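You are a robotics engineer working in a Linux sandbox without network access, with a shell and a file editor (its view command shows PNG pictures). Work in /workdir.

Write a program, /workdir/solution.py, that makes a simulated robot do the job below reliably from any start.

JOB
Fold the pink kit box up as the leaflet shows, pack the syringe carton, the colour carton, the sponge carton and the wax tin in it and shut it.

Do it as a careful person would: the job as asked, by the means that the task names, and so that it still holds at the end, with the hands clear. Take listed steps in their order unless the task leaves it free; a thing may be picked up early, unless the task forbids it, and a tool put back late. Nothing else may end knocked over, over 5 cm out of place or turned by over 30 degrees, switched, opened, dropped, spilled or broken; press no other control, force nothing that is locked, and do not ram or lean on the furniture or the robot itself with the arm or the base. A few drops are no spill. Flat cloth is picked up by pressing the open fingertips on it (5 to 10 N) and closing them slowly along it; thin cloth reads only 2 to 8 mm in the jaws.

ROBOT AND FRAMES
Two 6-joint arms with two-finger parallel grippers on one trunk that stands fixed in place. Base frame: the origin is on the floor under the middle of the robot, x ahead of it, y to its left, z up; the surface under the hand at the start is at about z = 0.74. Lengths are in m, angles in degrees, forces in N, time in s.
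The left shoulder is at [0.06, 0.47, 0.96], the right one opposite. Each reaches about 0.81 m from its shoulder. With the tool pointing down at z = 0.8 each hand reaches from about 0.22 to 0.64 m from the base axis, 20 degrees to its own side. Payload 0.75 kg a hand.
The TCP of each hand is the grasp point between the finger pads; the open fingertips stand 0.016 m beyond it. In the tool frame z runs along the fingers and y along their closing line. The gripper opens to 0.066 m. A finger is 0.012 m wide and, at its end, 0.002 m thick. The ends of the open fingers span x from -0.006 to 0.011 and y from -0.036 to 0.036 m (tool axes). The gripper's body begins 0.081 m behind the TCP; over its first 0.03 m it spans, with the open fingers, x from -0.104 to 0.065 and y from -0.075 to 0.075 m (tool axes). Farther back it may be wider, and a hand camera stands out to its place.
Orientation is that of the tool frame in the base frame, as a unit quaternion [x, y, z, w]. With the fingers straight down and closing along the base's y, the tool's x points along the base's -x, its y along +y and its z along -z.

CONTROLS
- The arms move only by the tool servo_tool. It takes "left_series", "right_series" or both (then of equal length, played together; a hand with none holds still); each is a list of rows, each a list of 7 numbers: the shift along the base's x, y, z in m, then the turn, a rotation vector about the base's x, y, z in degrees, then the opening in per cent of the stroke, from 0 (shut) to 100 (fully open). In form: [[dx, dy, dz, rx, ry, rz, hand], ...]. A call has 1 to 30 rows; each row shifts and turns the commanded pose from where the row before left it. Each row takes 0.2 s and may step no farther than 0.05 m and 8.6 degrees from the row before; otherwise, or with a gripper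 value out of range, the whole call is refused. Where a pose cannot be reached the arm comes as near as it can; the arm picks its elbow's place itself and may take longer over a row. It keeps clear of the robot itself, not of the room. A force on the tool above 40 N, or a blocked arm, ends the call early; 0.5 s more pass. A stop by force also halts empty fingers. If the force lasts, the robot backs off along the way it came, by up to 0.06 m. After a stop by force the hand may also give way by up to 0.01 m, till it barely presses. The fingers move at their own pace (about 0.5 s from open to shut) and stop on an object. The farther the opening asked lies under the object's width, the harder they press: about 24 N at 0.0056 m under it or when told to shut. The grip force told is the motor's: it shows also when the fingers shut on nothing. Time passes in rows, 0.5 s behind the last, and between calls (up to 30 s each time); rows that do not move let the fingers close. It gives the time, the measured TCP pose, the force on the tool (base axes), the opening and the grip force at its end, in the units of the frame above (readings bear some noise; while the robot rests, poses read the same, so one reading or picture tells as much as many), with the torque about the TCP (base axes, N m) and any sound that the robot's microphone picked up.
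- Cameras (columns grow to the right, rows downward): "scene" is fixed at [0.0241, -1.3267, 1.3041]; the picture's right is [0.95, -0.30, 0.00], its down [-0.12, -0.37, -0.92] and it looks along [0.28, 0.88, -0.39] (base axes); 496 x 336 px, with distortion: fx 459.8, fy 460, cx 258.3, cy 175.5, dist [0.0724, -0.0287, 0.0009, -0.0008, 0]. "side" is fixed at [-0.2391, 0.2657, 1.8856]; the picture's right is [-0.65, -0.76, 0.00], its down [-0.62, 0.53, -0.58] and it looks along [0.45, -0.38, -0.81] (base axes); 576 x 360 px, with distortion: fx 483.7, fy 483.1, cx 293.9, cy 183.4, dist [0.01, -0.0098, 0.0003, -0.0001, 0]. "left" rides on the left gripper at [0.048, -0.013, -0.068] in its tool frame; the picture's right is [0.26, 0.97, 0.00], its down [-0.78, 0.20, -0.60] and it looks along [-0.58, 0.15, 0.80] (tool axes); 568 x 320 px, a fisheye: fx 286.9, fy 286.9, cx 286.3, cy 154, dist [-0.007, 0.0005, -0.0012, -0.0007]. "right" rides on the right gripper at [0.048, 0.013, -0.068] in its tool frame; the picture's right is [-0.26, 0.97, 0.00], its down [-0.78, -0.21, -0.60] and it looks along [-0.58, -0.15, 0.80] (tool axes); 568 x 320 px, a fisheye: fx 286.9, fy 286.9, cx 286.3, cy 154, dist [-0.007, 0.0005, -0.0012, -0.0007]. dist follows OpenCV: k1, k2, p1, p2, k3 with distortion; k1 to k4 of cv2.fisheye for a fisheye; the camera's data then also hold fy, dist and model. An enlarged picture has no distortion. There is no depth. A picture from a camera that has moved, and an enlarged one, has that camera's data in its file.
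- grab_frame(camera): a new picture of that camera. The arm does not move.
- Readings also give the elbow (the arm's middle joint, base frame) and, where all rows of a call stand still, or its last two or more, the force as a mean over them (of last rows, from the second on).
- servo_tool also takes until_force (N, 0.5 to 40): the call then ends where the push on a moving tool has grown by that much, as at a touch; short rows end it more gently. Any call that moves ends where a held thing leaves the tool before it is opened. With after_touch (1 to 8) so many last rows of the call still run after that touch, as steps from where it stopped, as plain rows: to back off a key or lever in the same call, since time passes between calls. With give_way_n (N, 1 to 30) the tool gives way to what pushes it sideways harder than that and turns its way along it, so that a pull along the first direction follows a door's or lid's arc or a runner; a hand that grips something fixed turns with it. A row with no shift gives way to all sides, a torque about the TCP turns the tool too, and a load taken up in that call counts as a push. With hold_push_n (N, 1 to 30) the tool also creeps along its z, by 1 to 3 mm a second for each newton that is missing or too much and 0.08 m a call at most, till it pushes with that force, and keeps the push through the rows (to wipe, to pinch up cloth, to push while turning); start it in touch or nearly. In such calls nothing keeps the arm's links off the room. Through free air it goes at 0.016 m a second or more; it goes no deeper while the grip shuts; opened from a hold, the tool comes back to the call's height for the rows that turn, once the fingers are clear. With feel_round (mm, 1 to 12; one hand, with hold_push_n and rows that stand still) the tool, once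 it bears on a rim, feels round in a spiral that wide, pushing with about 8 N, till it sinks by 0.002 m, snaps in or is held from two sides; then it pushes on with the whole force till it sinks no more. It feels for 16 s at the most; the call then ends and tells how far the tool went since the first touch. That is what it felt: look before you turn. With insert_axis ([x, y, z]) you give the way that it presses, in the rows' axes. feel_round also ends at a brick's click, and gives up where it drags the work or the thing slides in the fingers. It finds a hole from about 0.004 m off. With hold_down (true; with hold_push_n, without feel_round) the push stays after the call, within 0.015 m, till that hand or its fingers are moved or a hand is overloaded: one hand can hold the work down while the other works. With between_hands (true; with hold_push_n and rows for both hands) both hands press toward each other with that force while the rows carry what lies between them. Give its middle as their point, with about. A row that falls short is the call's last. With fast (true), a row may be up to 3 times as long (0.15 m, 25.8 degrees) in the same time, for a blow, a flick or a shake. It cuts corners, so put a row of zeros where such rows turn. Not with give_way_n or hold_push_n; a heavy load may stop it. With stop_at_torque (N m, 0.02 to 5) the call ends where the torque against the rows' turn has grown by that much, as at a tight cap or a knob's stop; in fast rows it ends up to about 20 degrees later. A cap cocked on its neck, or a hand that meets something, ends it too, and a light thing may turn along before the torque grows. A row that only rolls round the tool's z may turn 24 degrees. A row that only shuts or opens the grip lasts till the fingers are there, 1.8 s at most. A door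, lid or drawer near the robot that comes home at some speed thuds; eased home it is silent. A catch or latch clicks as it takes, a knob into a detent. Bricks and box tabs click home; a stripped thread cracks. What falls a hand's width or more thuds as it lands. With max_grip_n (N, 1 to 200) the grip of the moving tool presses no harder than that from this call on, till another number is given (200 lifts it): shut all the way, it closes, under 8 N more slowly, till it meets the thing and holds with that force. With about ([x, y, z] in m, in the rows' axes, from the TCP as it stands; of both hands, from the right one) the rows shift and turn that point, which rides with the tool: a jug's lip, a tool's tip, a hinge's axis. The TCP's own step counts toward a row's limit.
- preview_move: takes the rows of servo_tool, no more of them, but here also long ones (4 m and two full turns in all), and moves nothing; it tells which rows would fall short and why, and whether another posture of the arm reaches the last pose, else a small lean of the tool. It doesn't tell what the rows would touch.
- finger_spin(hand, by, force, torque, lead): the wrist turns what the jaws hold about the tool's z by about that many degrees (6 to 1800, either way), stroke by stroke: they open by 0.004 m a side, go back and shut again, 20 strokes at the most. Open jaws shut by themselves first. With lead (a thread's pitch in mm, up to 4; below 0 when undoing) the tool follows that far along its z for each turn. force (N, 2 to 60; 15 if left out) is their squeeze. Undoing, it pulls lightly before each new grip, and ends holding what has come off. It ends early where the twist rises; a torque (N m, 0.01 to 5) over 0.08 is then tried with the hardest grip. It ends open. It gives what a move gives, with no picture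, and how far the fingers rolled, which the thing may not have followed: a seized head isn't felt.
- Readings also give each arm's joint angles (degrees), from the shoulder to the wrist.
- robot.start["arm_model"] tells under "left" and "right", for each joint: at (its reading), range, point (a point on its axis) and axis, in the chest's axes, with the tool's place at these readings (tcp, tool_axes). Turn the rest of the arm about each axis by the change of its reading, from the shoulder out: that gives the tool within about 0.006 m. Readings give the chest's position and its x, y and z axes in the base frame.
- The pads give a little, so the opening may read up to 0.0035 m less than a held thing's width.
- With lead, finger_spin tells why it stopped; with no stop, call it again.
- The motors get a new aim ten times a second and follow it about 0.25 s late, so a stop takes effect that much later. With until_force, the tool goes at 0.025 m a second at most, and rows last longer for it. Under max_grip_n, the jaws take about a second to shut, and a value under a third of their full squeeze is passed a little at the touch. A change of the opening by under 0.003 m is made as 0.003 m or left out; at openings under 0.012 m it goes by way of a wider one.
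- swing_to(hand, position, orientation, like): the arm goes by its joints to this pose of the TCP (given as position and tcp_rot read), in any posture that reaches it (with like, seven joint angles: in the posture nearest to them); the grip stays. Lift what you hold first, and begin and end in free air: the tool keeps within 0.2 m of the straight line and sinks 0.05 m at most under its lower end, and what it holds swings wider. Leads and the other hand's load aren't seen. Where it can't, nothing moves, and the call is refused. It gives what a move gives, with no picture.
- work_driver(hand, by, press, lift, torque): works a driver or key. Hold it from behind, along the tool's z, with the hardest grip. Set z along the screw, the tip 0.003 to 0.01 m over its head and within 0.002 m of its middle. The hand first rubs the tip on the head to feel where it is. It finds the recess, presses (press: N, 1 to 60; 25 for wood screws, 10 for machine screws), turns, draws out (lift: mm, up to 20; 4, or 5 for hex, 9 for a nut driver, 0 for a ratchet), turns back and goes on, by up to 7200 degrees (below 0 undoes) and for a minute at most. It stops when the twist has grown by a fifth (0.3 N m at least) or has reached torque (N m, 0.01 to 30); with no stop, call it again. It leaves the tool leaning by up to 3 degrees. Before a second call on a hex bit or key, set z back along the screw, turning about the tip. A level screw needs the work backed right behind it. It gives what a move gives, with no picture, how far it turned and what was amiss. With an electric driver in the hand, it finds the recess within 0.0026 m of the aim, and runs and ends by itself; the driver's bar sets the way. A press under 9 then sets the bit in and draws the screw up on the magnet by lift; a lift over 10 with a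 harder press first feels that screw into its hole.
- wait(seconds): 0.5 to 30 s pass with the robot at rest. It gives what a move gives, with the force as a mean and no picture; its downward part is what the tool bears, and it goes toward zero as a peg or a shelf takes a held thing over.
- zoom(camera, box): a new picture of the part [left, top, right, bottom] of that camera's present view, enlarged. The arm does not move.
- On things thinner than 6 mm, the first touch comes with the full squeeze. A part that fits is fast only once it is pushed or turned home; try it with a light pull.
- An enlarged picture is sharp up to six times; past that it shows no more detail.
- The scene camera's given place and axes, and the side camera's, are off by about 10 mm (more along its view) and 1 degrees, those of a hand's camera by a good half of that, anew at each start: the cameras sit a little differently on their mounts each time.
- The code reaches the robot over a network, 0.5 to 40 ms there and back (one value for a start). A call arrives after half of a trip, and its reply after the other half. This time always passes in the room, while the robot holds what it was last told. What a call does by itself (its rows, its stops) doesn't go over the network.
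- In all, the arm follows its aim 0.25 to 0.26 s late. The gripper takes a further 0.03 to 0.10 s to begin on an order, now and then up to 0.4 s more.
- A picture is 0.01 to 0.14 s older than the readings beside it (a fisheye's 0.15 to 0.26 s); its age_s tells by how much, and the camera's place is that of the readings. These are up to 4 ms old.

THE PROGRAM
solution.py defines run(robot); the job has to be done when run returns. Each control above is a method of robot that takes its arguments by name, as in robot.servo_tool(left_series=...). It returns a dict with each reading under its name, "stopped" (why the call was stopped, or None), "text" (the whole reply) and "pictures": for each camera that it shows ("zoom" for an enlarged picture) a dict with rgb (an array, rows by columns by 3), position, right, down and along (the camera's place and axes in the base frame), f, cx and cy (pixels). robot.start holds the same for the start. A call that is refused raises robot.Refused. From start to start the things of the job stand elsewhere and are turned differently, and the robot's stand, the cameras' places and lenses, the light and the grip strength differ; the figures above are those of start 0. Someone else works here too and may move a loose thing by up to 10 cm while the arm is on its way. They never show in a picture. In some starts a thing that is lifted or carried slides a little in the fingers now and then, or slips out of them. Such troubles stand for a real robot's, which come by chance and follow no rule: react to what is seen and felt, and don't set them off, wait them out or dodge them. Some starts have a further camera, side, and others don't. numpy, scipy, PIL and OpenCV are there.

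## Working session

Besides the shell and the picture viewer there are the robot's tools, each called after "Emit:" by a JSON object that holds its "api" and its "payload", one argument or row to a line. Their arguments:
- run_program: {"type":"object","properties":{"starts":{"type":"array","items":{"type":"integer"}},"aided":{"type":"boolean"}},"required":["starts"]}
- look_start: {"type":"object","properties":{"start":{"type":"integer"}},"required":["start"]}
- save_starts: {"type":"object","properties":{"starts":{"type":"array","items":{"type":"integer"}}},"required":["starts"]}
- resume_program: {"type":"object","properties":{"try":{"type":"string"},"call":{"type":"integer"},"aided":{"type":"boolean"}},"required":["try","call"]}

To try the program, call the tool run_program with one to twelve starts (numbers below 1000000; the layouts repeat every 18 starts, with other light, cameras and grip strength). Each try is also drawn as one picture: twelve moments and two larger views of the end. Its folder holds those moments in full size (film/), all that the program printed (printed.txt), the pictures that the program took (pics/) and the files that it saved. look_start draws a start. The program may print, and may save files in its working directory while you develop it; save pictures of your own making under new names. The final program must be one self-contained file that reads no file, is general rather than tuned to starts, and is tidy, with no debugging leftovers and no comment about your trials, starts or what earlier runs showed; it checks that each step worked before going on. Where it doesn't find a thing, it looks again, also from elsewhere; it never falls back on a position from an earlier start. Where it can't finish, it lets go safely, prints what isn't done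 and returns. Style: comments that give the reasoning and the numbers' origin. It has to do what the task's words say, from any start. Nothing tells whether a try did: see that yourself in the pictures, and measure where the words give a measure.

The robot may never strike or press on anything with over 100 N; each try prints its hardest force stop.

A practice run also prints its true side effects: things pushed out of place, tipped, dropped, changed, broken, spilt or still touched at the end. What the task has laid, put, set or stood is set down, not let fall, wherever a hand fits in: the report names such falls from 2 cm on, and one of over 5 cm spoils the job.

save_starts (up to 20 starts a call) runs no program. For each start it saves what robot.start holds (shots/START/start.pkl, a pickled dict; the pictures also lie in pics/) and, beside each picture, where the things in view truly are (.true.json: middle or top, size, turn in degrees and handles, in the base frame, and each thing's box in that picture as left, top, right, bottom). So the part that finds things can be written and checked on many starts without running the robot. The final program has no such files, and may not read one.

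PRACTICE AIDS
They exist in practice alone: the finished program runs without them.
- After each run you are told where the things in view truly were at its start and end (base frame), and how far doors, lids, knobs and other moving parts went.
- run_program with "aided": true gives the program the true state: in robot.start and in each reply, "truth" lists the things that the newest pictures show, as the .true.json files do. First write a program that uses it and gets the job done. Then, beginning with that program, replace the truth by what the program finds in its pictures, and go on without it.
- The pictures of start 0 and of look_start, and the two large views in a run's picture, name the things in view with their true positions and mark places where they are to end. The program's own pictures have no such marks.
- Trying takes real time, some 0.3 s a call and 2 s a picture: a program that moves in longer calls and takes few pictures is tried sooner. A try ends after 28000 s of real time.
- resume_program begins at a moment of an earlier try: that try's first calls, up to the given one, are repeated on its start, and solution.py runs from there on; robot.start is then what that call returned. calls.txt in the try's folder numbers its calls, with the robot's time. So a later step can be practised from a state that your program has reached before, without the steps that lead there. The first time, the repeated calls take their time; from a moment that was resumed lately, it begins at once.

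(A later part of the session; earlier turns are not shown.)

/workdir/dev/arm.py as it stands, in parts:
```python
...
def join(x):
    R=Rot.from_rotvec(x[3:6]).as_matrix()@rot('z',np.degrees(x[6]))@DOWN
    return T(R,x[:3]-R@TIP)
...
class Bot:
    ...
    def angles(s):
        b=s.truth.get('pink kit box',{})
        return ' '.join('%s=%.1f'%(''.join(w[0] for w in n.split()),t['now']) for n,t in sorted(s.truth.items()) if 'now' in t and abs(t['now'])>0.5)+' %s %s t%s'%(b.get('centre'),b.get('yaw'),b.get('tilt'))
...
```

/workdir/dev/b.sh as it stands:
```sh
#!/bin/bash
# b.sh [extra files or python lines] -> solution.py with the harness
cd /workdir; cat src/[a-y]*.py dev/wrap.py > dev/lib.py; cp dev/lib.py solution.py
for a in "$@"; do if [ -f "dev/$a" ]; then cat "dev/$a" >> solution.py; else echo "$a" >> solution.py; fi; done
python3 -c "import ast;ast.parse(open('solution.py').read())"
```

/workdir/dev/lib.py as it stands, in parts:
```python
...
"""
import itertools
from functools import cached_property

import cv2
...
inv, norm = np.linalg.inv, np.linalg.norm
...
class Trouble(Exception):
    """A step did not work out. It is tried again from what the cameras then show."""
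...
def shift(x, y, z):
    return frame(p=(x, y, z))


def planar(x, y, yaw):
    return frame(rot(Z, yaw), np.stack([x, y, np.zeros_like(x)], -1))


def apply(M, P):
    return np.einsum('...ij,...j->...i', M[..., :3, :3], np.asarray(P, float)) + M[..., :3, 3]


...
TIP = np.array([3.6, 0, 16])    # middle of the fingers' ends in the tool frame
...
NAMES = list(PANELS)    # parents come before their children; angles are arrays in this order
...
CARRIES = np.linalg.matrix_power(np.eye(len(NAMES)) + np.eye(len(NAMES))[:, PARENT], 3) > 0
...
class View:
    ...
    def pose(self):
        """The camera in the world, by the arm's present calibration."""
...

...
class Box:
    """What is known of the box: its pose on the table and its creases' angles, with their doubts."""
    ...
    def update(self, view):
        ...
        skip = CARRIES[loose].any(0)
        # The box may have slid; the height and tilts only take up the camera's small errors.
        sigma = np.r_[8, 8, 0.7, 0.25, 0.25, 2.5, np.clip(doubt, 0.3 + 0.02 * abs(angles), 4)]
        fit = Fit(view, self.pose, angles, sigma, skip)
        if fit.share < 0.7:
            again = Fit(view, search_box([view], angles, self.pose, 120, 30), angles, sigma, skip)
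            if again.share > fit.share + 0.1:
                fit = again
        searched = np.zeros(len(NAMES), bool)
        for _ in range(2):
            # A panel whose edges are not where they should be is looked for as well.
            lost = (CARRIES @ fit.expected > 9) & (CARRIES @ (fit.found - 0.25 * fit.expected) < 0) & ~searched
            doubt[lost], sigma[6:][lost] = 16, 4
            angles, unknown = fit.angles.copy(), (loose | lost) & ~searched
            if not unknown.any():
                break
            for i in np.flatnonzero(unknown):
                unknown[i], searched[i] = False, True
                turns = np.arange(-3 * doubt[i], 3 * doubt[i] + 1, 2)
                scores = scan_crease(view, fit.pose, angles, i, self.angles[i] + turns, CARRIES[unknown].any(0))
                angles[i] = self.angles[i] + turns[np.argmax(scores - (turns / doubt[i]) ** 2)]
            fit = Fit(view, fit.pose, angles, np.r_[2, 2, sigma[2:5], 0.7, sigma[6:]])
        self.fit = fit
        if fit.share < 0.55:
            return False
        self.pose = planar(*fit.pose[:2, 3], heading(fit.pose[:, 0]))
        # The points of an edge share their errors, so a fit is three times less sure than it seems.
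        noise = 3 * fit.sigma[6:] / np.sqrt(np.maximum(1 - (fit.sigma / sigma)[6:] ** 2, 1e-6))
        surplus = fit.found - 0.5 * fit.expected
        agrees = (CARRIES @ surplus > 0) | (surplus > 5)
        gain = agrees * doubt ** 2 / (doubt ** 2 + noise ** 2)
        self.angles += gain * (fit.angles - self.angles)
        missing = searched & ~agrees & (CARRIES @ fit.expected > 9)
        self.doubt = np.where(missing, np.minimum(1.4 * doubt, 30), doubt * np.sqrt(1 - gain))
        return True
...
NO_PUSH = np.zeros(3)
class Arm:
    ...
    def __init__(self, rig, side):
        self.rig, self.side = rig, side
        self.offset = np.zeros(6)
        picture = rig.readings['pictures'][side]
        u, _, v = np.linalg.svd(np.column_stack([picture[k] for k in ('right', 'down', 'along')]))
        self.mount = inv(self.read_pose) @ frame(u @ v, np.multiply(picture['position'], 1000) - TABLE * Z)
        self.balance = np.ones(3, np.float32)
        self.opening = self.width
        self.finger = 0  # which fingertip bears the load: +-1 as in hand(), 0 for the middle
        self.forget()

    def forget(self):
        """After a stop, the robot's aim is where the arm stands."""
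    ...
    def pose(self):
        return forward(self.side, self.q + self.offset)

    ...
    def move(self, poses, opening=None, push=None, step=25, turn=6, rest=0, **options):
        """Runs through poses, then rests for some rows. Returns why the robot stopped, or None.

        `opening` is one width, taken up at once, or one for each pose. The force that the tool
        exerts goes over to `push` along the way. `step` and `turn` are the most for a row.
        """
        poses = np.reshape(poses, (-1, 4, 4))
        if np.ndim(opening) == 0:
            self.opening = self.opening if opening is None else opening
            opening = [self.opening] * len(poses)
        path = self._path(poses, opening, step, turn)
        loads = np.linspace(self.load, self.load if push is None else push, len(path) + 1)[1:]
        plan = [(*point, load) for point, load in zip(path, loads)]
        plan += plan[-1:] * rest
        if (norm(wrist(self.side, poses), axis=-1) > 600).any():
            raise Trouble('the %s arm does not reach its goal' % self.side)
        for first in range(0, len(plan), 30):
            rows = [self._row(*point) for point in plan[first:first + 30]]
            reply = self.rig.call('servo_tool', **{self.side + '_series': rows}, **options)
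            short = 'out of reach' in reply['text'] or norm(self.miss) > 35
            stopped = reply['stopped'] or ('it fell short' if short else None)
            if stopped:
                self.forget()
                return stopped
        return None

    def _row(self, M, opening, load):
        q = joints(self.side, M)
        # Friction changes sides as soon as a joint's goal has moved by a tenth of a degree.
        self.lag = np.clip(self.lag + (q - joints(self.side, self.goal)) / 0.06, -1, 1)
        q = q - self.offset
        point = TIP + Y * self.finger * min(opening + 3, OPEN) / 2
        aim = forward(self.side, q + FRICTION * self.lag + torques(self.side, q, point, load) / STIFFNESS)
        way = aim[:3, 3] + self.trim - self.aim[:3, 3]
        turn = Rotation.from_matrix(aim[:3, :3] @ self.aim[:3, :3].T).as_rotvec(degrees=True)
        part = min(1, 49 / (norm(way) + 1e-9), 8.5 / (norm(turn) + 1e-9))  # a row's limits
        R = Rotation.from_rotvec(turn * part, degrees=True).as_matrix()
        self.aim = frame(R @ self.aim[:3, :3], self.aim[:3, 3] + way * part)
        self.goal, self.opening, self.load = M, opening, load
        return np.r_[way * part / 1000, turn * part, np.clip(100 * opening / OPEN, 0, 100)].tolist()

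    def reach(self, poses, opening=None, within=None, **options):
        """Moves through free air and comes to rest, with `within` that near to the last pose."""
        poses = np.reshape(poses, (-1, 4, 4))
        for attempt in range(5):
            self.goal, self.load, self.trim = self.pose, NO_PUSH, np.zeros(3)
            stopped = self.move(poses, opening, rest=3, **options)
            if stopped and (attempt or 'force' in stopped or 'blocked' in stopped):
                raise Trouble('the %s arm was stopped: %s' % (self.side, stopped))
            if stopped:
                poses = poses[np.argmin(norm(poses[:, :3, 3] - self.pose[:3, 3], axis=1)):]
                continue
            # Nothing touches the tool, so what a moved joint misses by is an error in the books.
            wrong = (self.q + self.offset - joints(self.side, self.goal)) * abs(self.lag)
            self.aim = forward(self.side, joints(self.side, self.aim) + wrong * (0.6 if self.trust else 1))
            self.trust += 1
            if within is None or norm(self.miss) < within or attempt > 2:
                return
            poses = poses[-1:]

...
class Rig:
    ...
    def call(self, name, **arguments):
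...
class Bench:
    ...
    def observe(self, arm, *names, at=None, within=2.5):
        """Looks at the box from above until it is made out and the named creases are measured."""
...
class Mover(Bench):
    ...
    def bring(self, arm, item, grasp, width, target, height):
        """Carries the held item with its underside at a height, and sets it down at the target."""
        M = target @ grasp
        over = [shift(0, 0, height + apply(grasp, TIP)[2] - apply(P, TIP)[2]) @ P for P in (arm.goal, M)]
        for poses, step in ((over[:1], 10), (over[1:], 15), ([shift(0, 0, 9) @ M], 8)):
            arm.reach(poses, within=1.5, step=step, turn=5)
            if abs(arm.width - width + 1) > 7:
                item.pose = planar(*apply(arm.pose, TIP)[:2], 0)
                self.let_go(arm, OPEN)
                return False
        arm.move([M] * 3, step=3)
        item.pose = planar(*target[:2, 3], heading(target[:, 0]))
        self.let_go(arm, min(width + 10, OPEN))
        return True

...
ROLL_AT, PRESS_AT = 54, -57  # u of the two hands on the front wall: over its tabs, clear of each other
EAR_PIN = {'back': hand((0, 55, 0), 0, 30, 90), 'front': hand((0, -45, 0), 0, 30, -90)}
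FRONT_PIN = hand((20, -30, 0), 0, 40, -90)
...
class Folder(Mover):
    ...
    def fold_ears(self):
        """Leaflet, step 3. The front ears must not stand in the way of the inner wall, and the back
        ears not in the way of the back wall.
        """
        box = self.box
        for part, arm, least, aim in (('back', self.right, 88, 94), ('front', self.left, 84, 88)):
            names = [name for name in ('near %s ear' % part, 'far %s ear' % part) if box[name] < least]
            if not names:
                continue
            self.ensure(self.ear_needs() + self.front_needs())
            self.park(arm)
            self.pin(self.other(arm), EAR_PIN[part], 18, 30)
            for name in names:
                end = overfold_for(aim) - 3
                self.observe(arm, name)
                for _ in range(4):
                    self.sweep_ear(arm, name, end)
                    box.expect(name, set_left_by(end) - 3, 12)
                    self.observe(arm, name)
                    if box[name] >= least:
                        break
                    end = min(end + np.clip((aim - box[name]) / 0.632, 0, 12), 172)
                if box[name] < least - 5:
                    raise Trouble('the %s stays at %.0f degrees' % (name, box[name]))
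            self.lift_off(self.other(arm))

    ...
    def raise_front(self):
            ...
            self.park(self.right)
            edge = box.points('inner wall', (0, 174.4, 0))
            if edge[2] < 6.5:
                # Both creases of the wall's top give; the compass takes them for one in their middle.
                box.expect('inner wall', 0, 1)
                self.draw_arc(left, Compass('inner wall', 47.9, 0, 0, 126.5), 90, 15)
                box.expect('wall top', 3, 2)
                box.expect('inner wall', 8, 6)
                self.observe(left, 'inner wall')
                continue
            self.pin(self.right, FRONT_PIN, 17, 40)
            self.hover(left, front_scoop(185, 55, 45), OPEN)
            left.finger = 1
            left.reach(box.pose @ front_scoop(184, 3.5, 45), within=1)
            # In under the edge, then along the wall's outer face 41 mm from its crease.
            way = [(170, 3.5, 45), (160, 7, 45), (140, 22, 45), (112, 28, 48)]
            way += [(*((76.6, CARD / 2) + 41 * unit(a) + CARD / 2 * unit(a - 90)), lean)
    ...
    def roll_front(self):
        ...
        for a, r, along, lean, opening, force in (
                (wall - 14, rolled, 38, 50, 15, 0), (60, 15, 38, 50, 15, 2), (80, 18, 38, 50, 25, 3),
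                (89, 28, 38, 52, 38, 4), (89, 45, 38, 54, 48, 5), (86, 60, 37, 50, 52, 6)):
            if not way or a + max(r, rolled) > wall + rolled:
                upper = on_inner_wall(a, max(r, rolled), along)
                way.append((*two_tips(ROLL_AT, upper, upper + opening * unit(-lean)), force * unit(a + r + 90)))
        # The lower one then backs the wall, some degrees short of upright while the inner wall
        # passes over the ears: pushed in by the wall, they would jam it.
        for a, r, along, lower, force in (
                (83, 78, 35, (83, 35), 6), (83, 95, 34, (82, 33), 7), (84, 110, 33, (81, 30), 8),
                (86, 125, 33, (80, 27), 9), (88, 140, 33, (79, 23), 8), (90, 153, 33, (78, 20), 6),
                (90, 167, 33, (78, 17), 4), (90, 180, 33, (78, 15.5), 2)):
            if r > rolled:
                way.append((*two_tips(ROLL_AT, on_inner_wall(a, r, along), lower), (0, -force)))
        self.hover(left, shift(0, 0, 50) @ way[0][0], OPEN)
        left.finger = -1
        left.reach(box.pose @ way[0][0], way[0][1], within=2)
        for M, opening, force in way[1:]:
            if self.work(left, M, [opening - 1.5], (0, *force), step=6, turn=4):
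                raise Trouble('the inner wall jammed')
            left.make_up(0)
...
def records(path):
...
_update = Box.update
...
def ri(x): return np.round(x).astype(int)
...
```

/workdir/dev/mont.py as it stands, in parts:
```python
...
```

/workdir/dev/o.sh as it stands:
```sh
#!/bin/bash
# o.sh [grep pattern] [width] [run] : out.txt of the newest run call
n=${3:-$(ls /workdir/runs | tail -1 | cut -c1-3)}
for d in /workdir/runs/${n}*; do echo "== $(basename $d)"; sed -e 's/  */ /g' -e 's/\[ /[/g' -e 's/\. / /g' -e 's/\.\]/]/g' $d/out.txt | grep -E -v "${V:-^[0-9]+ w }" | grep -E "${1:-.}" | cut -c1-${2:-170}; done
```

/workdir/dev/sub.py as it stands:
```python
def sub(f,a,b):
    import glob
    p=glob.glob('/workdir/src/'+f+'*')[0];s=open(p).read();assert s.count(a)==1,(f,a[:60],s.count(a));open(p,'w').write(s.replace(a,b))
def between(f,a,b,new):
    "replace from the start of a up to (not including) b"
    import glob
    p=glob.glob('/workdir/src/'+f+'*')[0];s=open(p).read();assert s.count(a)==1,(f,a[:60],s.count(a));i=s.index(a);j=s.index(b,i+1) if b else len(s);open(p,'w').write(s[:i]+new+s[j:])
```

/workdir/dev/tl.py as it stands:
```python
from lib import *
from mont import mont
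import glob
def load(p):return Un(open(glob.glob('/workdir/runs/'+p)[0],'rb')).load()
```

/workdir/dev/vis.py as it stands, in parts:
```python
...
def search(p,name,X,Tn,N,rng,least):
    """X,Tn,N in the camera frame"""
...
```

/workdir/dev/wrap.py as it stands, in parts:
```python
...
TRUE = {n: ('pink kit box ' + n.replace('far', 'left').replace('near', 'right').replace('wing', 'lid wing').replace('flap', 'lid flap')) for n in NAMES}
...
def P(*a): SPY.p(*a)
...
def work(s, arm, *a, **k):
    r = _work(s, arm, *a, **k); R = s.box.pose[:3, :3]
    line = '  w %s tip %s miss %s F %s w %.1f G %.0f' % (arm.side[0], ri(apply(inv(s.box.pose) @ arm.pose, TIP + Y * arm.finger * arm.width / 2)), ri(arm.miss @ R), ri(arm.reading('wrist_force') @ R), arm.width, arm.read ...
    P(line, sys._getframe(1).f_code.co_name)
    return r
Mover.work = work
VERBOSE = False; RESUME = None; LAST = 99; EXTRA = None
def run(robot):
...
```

```bash
cd /workdir/dev && cat > t_x.py <<'E'
from tl import *
import lib
old=lib.scan_crease
def sc(view,pose,angles,i,choices,skip):
    s=old(view,pose,angles,i,choices,skip);k=s.argmax();print(NAMES[i],'best',ri(choices[k]),ri(s.max()),'from',ri(choices[0]),ri(s-s.max()));return s
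lib.scan_crease=sc
np.set_printoptions(linewidth=250)
for r in records('/workdir/runs/060_start4/data.pkl'):
    if r[0]=='update' and r[1] in (140,156,236,327,380,400,424):
        _,n,view,(pose,ang,doubt),T=r
        print(n)
        b=Box();b.pose,b.angles,b.doubt=pose.copy(),ang.copy(),doubt.copy();ok=lib._update(b,view)
E
python3 t_x.py;  V=xxx ./o.sh ' w .*(raise_front|roll)' 120
```

```text
140
far side best 11 140 from -21 [-49 -48 -47 -46 -46 -45 -40 -41 -58 -64 -31  -3  -2  -1  -1   0   0  -1  -1  -2  -4  -8 -12 -12 -13 -13 -13 -13 -13 -14 -14 -16 -16 -18 -18 -19 -21]
156
far side best 12 146 from 0 [-19  -9  -6  -4  -3   0   0  -2  -3  -6  -6  -6  -6  -6  -6  -7  -8  -8  -8  -9 -10 -10 -10 -11 -12 -12 -35 -65 -69 -71 -72 -73 -75 -75 -77 -78 -80]
236
near side best 27 237 from 3 [ -96  -95  -95  -94  -94  -93  -90  -88  -84  -79  -64   -6    0    0   -1   -1   -2   -6  -69  -88  -93  -95  -94  -94  -94  -90  -86  -86  -87  -88  -88  -80  -78  -77 -118 -127 -129]
327
near back ear best 91 290 from 53 [-37 -37 -37 -37 -37 -36 -36 -36 -35 -34 -35 -33 -30 -30 -28 -26 -23 -19  -7   0   0   0  -3 -12 -18 -21 -23 -25 -26 -28 -29 -28 -30 -30 -31 -30 -31]
380
far front ear best 89 97 from 47 [-34 -34 -34 -33 -34 -33 -33 -32 -33 -32 -32 -31 -31 -30 -30 -29 -28 -27 -23  -7  -1   0  -2  -9  -9 -11 -14 -26 -24 -25 -26 -27 -28 -28 -28 -28 -28]
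400
inner wall best 0 80 from -10 [ -9  -7  -6  -4  -1   0   0   0   0   0   0   0  -1  -1  -2  -5  -9 -15 -31]
424
front wall best 47 59 from 9 [-15 -15 -15 -15 -15 -15 -15 -15 -14 -15 -15 -15 -14 -14 -14 -13 -12 -11  -5   0   0   0   0   0   0  -1  -3  -4  -5  -6  -8  -8  -9 -10 -11 -12 -13]
wall top best 3 59 from -33 [ 0 -1 -1 -1 -1 -1 -1  0  0  0  0  0  0  0  0  0  0  0  0  0  0  0  0  0  0  0  0  0  0  0  0  0  0  0  0  0  0]
inner wall best 11 90 from -29 [-63 -63 -63 -63 -63 -63 -63 -63 -62 -61 -59 -55 -51 -43 -25 -12  -8  -4  -3  -1   0 -19 -36 -46 -48 -48 -47 -45 -44 -45 -45 -45 -46 -47 -50 -53 -51]
== 060_start4
419 w l tip [7 85 37] miss [-8 -8 6] F [-1 6 2] w 65.9 G 0 raise_front
422 w l tip [3 168 71] miss [-3 2 -1] F [2 -1 -1] w 65.9 G 0 raise_front
443 w l tip [54 112 84] miss [0 2 1] F [0 0 -3] w 14.8 G 0 roll_front
444 w l tip [53 81 89] miss [1 1 2] F [-2 2 1] w 21.8 G 0 roll_front
445 w l tip [52 62 86] miss [2 -2 3] F [-1 3 3] w 36.6 G 0 roll_front
446 w l tip [52 50 81] miss [2 0 1] F [-2 4 3] w 46.2 G 0 roll_front
447 w l tip [52 45 77] miss [1 3 -1] F [-1 1 5] w 50.0 G 2 roll_front
448 w l tip [55 50 68] miss [-2 -3 -2] F [-2 1 6] w 47.7 G 2 roll_front
449 w l tip [55 49 49] miss [-2 -5 6] F [-1 1 6] w 43.3 G 2 roll_front
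450 w l tip [55 49 40] miss [-2 -4 5] F [0 0 5] w 39.2 G 1 roll_front
451 w l tip [55 48 35] miss [-1 -2 1] F [-1 2 7] w 34.0 G 1 roll_front
452 w l tip [52 48 26] miss [2 2 1] F [-1 0 5] w 29.2 G 3 roll_front
453 w l tip [52 53 23] miss [0 0 0] F [1 0 3] w 24.4 G 1 roll_front
```

```bash
cd /workdir/dev && python3 - <<'E'
from sub import *
between('e_','        for first in range(0, len(plan), 30):','    def _row(','''        while plan:
            rows = [self._row(*point) for point in plan[:30]]
            reply = self.rig.call('servo_tool', **{self.side + '_series': rows}, **options)
            short = 'out of reach' in reply['text'] or norm(self.miss) > 35
            stopped = reply['stopped'] or ('it fell short' if short else None)
            # Card that slides off a pad ends a call just as a lost load does; the move goes on.
            slipped = stopped and re.search(r'row (\\d+).*held thing left', stopped)
            if stopped:
                self.forget()
            if slipped:
                self.slipped_at = apply(self.pose, TIP)
            elif stopped:
                return stopped
            done = int(slipped[1]) if slipped else 30
            plan = plan[done:] or (plan[-1:] if slipped and len(plan) > 1 else [])
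        return None

''')
sub('a_','import itertools\n','import itertools\nimport re\n')
sub('e_','''        self.forget()

    def forget''','''        self.slipped_at = None
        self.forget()

    def forget''')
between('e_','        for attempt in range(5):\n            self.goal, self.load','            # Nothing touches','''        for attempt in range(4):
            self.goal, self.load, self.trim = self.pose, NO_PUSH, np.zeros(3)
            stopped = self.move(poses, opening, rest=3, **options)
            if stopped:
                raise Trouble('the %s arm was stopped: %s' % (self.side, stopped))
''')
sub('e_','if within is None or norm(self.miss) < within or attempt > 2:','if within is None or norm(self.miss) < within:')
sub('e_','for attempt in range(4):\n            self.goal','for _ in range(4):\n            self.goal')
sub('g_','''                item.pose = planar(*apply(arm.pose, TIP)[:2], 0)
''','''                item.pose = planar(*arm.slipped_at[:2], 0)
''')
sub('g_','''        for poses, step in ((over[:1], 10), (over[1:], 15), ([shift(0, 0, 9) @ M], 8)):
''','''        for poses, step in ((over[:1], 10), (over[1:], 15), ([shift(0, 0, 9) @ M], 8)):
            arm.slipped_at = apply(poses[0], TIP)
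''')
sub('c_','''        searched = np.zeros(len(NAMES), bool)
''','''        searched, vague = np.zeros(len(NAMES), bool), np.zeros(len(NAMES))
''')
sub('c_','''                angles[i] = self.angles[i] + turns[np.argmax(scores - (turns / doubt[i]) ** 2)]
''','''                scores -= (turns / doubt[i]) ** 2
                angles[i] = self.angles[i] + turns[scores.argmax()]
                # Seen square on, a panel looks the same over a wide range; a clear peak is 12 wide.
                if not (CARRIES[i] & unknown).any():
                    vague[i] = max(0, np.ptp(turns[scores > scores.max() - 10]) - 12) / 2
''')
sub('c_','''        noise = 3 * fit.sigma[6:] / np.sqrt(np.maximum(1 - (fit.sigma / sigma)[6:] ** 2, 1e-6))
''','''        noise = vague + 3 * fit.sigma[6:] / np.sqrt(np.maximum(1 - (fit.sigma / sigma)[6:] ** 2, 1e-6))
''')
sub('h_',"self.observe(left, 'inner wall')","self.observe(left, 'inner wall', within=5)")
E
./b.sh "RESUME='/workdir/runs/060_start4/s5.pkl'"
```

```text
(no output)
```

Emit:
{"api": "resume_program", "payload": {
  "try": "060_start4",
  "call": 428,
  "aided": true
}}

```text
start 4: the program ran to its end; ended at 1184 s after 50 calls; force stops 0; side effects: none; picture: runs/061_start4/film.png
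truly, at the start (base frame, m): pink kit box middle [0.4, -0.085, 0.741], turned 175.0 degrees; syringe carton middle [0.437, 0.173, 0.749], turned -162.0 degrees; pink kit box inside top [0.4, -0.087, 0.743], turned 175.0 degrees; colour carton middle [0.324, 0.275, 0.749], turned -94.0 degrees; sponge carton middle [0.541, 0.097, 0.749], turned -90.0 degrees; wax tin middle [0.625, 0.196, 0.749], turned 97.0 degrees; pink kit box right side middle [0.285, -0.075, 0.741], turned to 0.0 degrees (shut 90.0, open 0.0); pink kit box right back ear middle [0.277, -0.174, 0.741], turned to 0.0 degrees (shut 90.0, open 0.0); pink kit box back wall middle [0.391, -0.185, 0.741], turned to -0.0 degrees (shut 90.0, open 0.0); pink kit box front wall middle [0.409, 0.014, 0.741], turned to -0.0 degrees (shut 90.0, open 0.0); pink kit box right front ear middle [0.295, 0.027, 0.741], turned to -0.0 degrees (shut 90.0, open 0.0); pink kit box wall top middle [0.412, 0.041, 0.741], turned to -0.0 degrees (shut 90.0, open 0.0); pink kit box left side middle [0.515, -0.096, 0.741], turned to 0.0 degrees (shut 90.0, open 0.0); pink kit box inner wall middle [0.414, 0.068, 0.741], turned to 0.0 degrees (shut 90.0, open 0.0); pink kit box right lid wing middle [0.278, -0.274, 0.741], turned to 0.0 degrees (shut 90.0, open 0.0); pink kit box lid middle [0.383, -0.28, 0.741], turned to 0.0 degrees (shut 90.0, open 0.0)
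truly, at the end (base frame, m): pink kit box middle [0.409, -0.014, 0.741], turned -179.0 degrees; syringe carton middle [0.439, 0.28, 0.749], turned 1.0 degrees; pink kit box inside top [0.409, -0.015, 0.743], turned -179.0 degrees; colour carton middle [0.324, 0.275, 0.749], turned -94.0 degrees; sponge carton middle [0.561, 0.255, 0.749], turned -120.0 degrees; wax tin middle [0.578, 0.14, 0.749], turned 51.0 degrees; pink kit box inner wall middle [0.407, 0.071, 0.798], turned to 38.1 degrees (shut 90.0, open 0.0); pink kit box wall top middle [0.407, 0.091, 0.782], turned to 54.9 degrees (shut 90.0, open 0.0); pink kit box front wall middle [0.407, 0.078, 0.76], turned to 51.4 degrees (shut 90.0, open 0.0); pink kit box left front ear middle [0.469, 0.062, 0.765], turned to 88.3 degrees (shut 90.0, open 0.0); pink kit box right front ear middle [0.345, 0.059, 0.765], turned to 87.5 degrees (shut 90.0, open 0.0); pink kit box left side middle [0.5, -0.011, 0.765], turned to 90.9 degrees (shut 90.0, open 0.0); pink kit box right side middle [0.318, -0.016, 0.765], turned to 90.2 degrees (shut 90.0, open 0.0); pink kit box right back ear middle [0.346, -0.087, 0.765], turned to 91.9 degrees (shut 90.0, open 0.0); pink kit box left back ear middle [0.476, -0.088, 0.765], turned to 83.8 degrees (shut 90.0, open 0.0); pink kit box back wall middle [0.412, -0.114, 0.742], turned to 0.1 degrees (shut 90.0, open 0.0)
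truly, parts that move: pink kit box right side turns from 90 (shut) to 0 (open) degrees: 0 at the start, 0 to 152.1 on the way, 90.2 at the end; pink kit box right back ear turns from 90 (shut) to 0 (open) degrees: 0 at the start, -50.8 to 155.6 on the way, 91.9 at the end; pink kit box back wall turns from 90 (shut) to 0 (open) degrees: -0 at the start, -0.4 to 2.2 on the way, 0.1 at the end; pink kit box front wall turns from 90 (shut) to 0 (open) degrees: -0 at the start, -0.1 to 90.6 on the way, 51.4 at the end; pink kit box right front ear turns from 90 (shut) to 0 (open) degrees: -0 at the start, -50.8 to 142.2 on the way, 87.5 at the end; pink kit box wall top turns from 90 (shut) to 0 (open) degrees: -0 at the start, -0 to 97.8 on the way, 54.9 at the end; pink kit box left side turns from 90 (shut) to 0 (open) degrees: 0 at the start, 0 to 152.5 on the way, 90.9 at the end; pink kit box inner wall turns from 90 (shut) to 0 (open) degrees: 0 at the start, 0 to 66.9 on the way, 38.1 at the end
```

```bash
cd /workdir/dev && ./o.sh . 200;  V=xxx ./o.sh ' w .*(roll|flap|back)' 120 | tail -n +10
```

```text
== 061_start4
428 STEP 5 roll_front t=1102 cpu=1
431 see r ok 89/0.81 [404 -22 1] err [-3.1 -2.1 -0.7] wt=4(4)?6 iw=8(10)?6 fs=88(91)
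440 see l ok 187/0.88 [404 -28 2] err [-2.7 -3.3 -0.1] fw=47(44) wt=3(4)?6 iw=9(10)?5 fs=88(91) fbe=92(84)
476 see l ok 253/0.87 [406 -18 1] err [-3 -3.6 0.2] fw=53(51) wt=53(55)?8 iw=44(38)?11 fbe=92(84) ns=84(90)
478 see l ok 356/0.87 [407 -20 1] err [-2.1 -6 0.2] wt=53(55)?7 iw=44(38)?10 fbe=92(84) ns=85(90)
478 EXC Traceback (most recent call last):
 File "solution.py", line 2162, in run
 job.attempt(step) if hasattr(job, 'attempt') else step()
 ~~~~^^
 File "solution.py", line 1846, in roll_front
 raise Trouble('the tabs of the inner wall did not catch')
<run_path>.Trouble: the tabs of the inner wall did not catch
450 w l tip [55 49 35] miss [-2 -3 1] F [-3 3 7] w 34.0 G 1 roll_front
451 w l tip [55 48 29] miss [-1 1 -1] F [-1 1 7] w 29.2 G 1 roll_front
452 w l tip [53 54 21] miss [0 1 0] F [-2 2 4] w 23.3 G 1 roll_front
453 w l tip [54 57 21] miss [0 3 -3] F [-1 2 8] w 18.9 G 20 roll_front
454 w l tip [54 58 21] miss [0 6 -5] F [1 -1 7] w 18.5 G 30 roll_front
461 w r tip [-58 68 51] miss [1 2 3] F [1 0 8] w 0.0 G 22 roll_front
462 w r tip [-58 68 51] miss [1 2 1] F [1 -2 17] w 0.0 G 22 roll_front
463 w r tip [-58 69 51] miss [1 1 0] F [0 -2 24] w 0.0 G 22 roll_front
464 w r tip [-58 69 50] miss [1 1 0] F [0 0 30] w 0.0 G 21 roll_front
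465 w r tip [-58 69 50] miss [1 1 0] F [0 0 38] w 0.0 G 22 roll_front
466 w r tip [-58 69 50] miss [1 1 -1] F [0 -1 39] w 0.0 G 22 roll_front
```

```bash
cd /workdir/dev && python3 - <<'E'
from sub import *
between('h_','        for a, r, along, lower, force in (\n','            if r > rolled:','''        for a, r, along, lower, force in ROLLING:
''')
sub('h_','EAR_PIN = ','''ROLLING = ((83, 78, 35, (83, 35), 6), (83, 95, 34, (82, 33), 7), (84, 110, 33, (81, 30), 8),
           (86, 125, 33, (80, 27), 9), (88, 140, 33, (79, 23), 8), (90, 153, 33, (78, 20), 6),
           (90, 167, 33, (78, 17), 4), (90, 180, 33, (78, 15.5), 2))
EAR_PIN = ''')
s=open('wrap.py').read()
s=s.replace("    P(line, sys._getframe(1).f_code.co_name)\n","    name = sys._getframe(1).f_code.co_name\n    P(line, name if name not in TRACE else trace(*TRACE[name]))\n")
s=s.replace("VERBOSE = False;","""def trace(*names):
    SPY.truth = {}
    for c in ('side', 'scene', 'left'):
        if c in SPY.start['pictures'] or RESUME:
            try: SPY.grab_frame(camera=c)
            except Exception: pass
        if all(TRUE[n] in SPY.truth for n in names): break
    return ' '.join('%s=%s' % (short(n), round(SPY.truth[TRUE[n]]['now']) if TRUE[n] in SPY.truth else '-') for n in names)
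TRACE = {}; VERBOSE = False;""")
open('wrap.py','w').write(s)
E
cat > x2.py <<'E'
RESUME='/workdir/runs/060_start4/s5.pkl';LAST=5
TRACE={'roll_front':('front wall','wall top','inner wall','near side','far side')}
ROLLING = ((82, 78, 38, (84, 33), 5), (82, 95, 39, (83, 30), 6), (83, 110, 40, (81, 25), 6),
           (85, 125, 41, (80, 19), 6), (88, 140, 41, (79, 13), 4), (90, 153, 40, (78, 11), 2),
           (90, 167, 38, (78, 10), 0), (90, 180, 36, (78, 10), 0))
E
./b.sh x2.py
```

```text
(no output)
```

Emit:
{"api": "resume_program", "payload": {
  "try": "060_start4",
  "call": 428,
  "aided": true
}}

```text
start 4: the program ran to its end; ended at 1186 s after 73 calls; force stops 0; side effects: none; picture: runs/062_start4/film.png
truly, at the start (base frame, m): pink kit box middle [0.4, -0.085, 0.741], turned 175.0 degrees; syringe carton middle [0.437, 0.173, 0.749], turned -162.0 degrees; pink kit box inside top [0.4, -0.087, 0.743], turned 175.0 degrees; colour carton middle [0.324, 0.275, 0.749], turned -94.0 degrees; sponge carton middle [0.541, 0.097, 0.749], turned -90.0 degrees; wax tin middle [0.625, 0.196, 0.749], turned 97.0 degrees; pink kit box right side middle [0.285, -0.075, 0.741], turned to 0.0 degrees (shut 90.0, open 0.0); pink kit box right back ear middle [0.277, -0.174, 0.741], turned to 0.0 degrees (shut 90.0, open 0.0); pink kit box back wall middle [0.391, -0.185, 0.741], turned to -0.0 degrees (shut 90.0, open 0.0); pink kit box front wall middle [0.409, 0.014, 0.741], turned to -0.0 degrees (shut 90.0, open 0.0); pink kit box right front ear middle [0.295, 0.027, 0.741], turned to -0.0 degrees (shut 90.0, open 0.0); pink kit box wall top middle [0.412, 0.041, 0.741], turned to -0.0 degrees (shut 90.0, open 0.0); pink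 kit box left side middle [0.515, -0.096, 0.741], turned to 0.0 degrees (shut 90.0, open 0.0); pink kit box inner wall middle [0.414, 0.068, 0.741], turned to 0.0 degrees (shut 90.0, open 0.0); pink kit box right lid wing middle [0.278, -0.274, 0.741], turned to 0.0 degrees (shut 90.0, open 0.0); pink kit box lid middle [0.383, -0.28, 0.741], turned to 0.0 degrees (shut 90.0, open 0.0)
truly, at the end (base frame, m): pink kit box middle [0.416, -0.008, 0.742], turned -177.0 degrees; syringe carton middle [0.439, 0.28, 0.749], turned 1.0 degrees; pink kit box inside top [0.416, -0.01, 0.743], turned -177.0 degrees; colour carton middle [0.324, 0.275, 0.749], turned -94.0 degrees; sponge carton middle [0.561, 0.255, 0.749], turned -120.0 degrees; wax tin middle [0.578, 0.14, 0.749], turned 51.0 degrees; pink kit box inner wall middle [0.411, 0.073, 0.793], turned to 51.4 degrees (shut 90.0, open 0.0); pink kit box wall top middle [0.41, 0.096, 0.782], turned to 55.8 degrees (shut 90.0, open 0.0); pink kit box right front ear middle [0.35, 0.063, 0.765], turned to 87.7 degrees (shut 90.0, open 0.0); pink kit box right side middle [0.325, -0.013, 0.765], turned to 90.4 degrees (shut 90.0, open 0.0); pink kit box front wall middle [0.411, 0.083, 0.76], turned to 52.1 degrees (shut 90.0, open 0.0); pink kit box left front ear middle [0.473, 0.069, 0.764], turned to 88.3 degrees (shut 90.0, open 0.0); pink kit box right back ear middle [0.355, -0.084, 0.765], turned to 92.0 degrees (shut 90.0, open 0.0); pink kit box left side middle [0.507, -0.003, 0.765], turned to 91.2 degrees (shut 90.0, open 0.0); pink kit box left back ear middle [0.484, -0.078, 0.764], turned to 89.7 degrees (shut 90.0, open 0.0); pink kit box back wall middle [0.421, -0.108, 0.742], turned to 0.0 degrees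 (shut 90.0, open 0.0)
truly, parts that move: pink kit box right side turns from 90 (shut) to 0 (open) degrees: 0 at the start, 0 to 90.5 on the way, 90.4 at the end; pink kit box right back ear turns from 90 (shut) to 0 (open) degrees: 0 at the start, 0 to 92.2 on the way, 92 at the end; pink kit box back wall turns from 90 (shut) to 0 (open) degrees: -0 at the start, -0.9 to 2 on the way, 0 at the end; pink kit box front wall turns from 90 (shut) to 0 (open) degrees: -0 at the start, -0 to 90.6 on the way, 52.1 at the end; pink kit box right front ear turns from 90 (shut) to 0 (open) degrees: -0 at the start, -0 to 94.4 on the way, 87.7 at the end; pink kit box wall top turns from 90 (shut) to 0 (open) degrees: -0 at the start, -0 to 98.4 on the way, 55.8 at the end; pink kit box left side turns from 90 (shut) to 0 (open) degrees: 0 at the start, 0 to 92.1 on the way, 91.2 at the end; pink kit box inner wall turns from 90 (shut) to 0 (open) degrees: 0 at the start, 0 to 87.8 on the way, 51.4 at the end
```

```bash
cd /workdir/dev && V=xxx ./o.sh . 130 | tail -n +6
```

```text
440 see l ok 184/0.88 [408 -26 2] err [-3.2 -3.4 -0.2] wt=4(4)?6 iw=9(10)?5 fs=88(92) fbe=92(90)
444 w l tip [53 112 84] miss [0 2 1] F [0 1 -2] w 14.8 G 0 fw=62 wt=4 iw=10 ns=86 fs=92
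446 w l tip [53 81 90] miss [1 1 2] F [-2 2 1] w 21.8 G 0 fw=80 wt=7 iw=12 ns=86 fs=92
448 w l tip [53 62 86] miss [1 -2 3] F [-2 4 2] w 36.6 G 0 fw=90 wt=8 iw=14 ns=86 fs=92
450 w l tip [53 49 82] miss [1 1 0] F [-3 5 4] w 46.6 G 0 fw=91 wt=18 iw=23 ns=86 fs=92
452 w l tip [53 45 77] miss [1 3 -1] F [-2 2 6] w 50.3 G 2 fw=91 wt=23 iw=26 ns=86 fs=92
454 w l tip [55 48 69] miss [-1 -3 -2] F [-1 1 7] w 50.3 G 3 fw=90 wt=30 iw=28 ns=86 fs=92
456 w l tip [54 46 50] miss [-1 -6 6] F [-1 0 6] w 50.0 G 2 fw=85 wt=71 iw=27 ns=86 fs=91
458 w l tip [54 41 41] miss [-1 -4 4] F [-2 2 5] w 47.4 G 1 fw=90 wt=82 iw=26 ns=88 fs=91
460 w l tip [53 40 31] miss [1 0 1] F [-2 3 4] w 42.5 G 1 fw=90 wt=97 iw=25 ns=90 fs=91
462 w l tip [53 43 27] miss [1 2 -6] F [-4 5 8] w 33.7 G 2 fw=90 wt=98 iw=32 ns=90 fs=91
463 ! servo_tool stopped in row 2 (left hand): the held thing left the tool; the commanded pose is now the measured one
465 w l tip [55 51 20] miss [-1 2 -5] F [2 -3 5] w 24.8 G 3 fw=90 wt=98 iw=51 ns=90 fs=91
467 w l tip [55 56 20] miss [-1 4 -7] F [0 -3 2] w 19.6 G 17 fw=89 wt=98 iw=61 ns=90 fs=91
469 w l tip [55 60 21] miss [-1 6 -8] F [3 -6 6] w 15.9 G 20 fw=89 wt=80 iw=86 ns=90 fs=91
478 w r tip [-58 68 51] miss [1 2 3] F [0 1 10] w 0.0 G 22 fw=89 wt=80 iw=88 ns=90 fs=91
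480 w r tip [-58 68 51] miss [1 2 1] F [1 1 17] w 0.0 G 22 fw=89 wt=80 iw=88 ns=90 fs=91
482 w r tip [-58 68 51] miss [1 2 0] F [1 1 22] w 0.0 G 22 fw=89 wt=80 iw=88 ns=90 fs=91
484 w r tip [-58 68 51] miss [1 2 -1] F [0 1 28] w 0.0 G 22 fw=89 wt=80 iw=87 ns=90 fs=91
486 w r tip [-58 68 50] miss [1 2 0] F [3 4 34] w 0.0 G 22 fw=89 wt=80 iw=87 ns=90 fs=91
488 w r tip [-59 68 50] miss [2 2 -1] F [2 2 35] w 0.0 G 22 fw=89 wt=80 iw=87 ns=90 fs=91
501 see l ok 208/0.81 [414 -13 3] err [-2.5 -4.6 -0 ] fw=53(52) wt=53(56)?8 iw=54(51)?10 fbe=92(90) ns=84(90)
501 EXC Traceback (most recent call last):
 File "solution.py", line 2171, in run
 job.attempt(step) if hasattr(job, 'attempt') else step()
 ~~~~^^
 File "solution.py", line 1846, in roll_front
 raise Trouble('the tabs of the inner wall did not catch')
<run_path>.Trouble: the tabs of the inner wall did not catch
```

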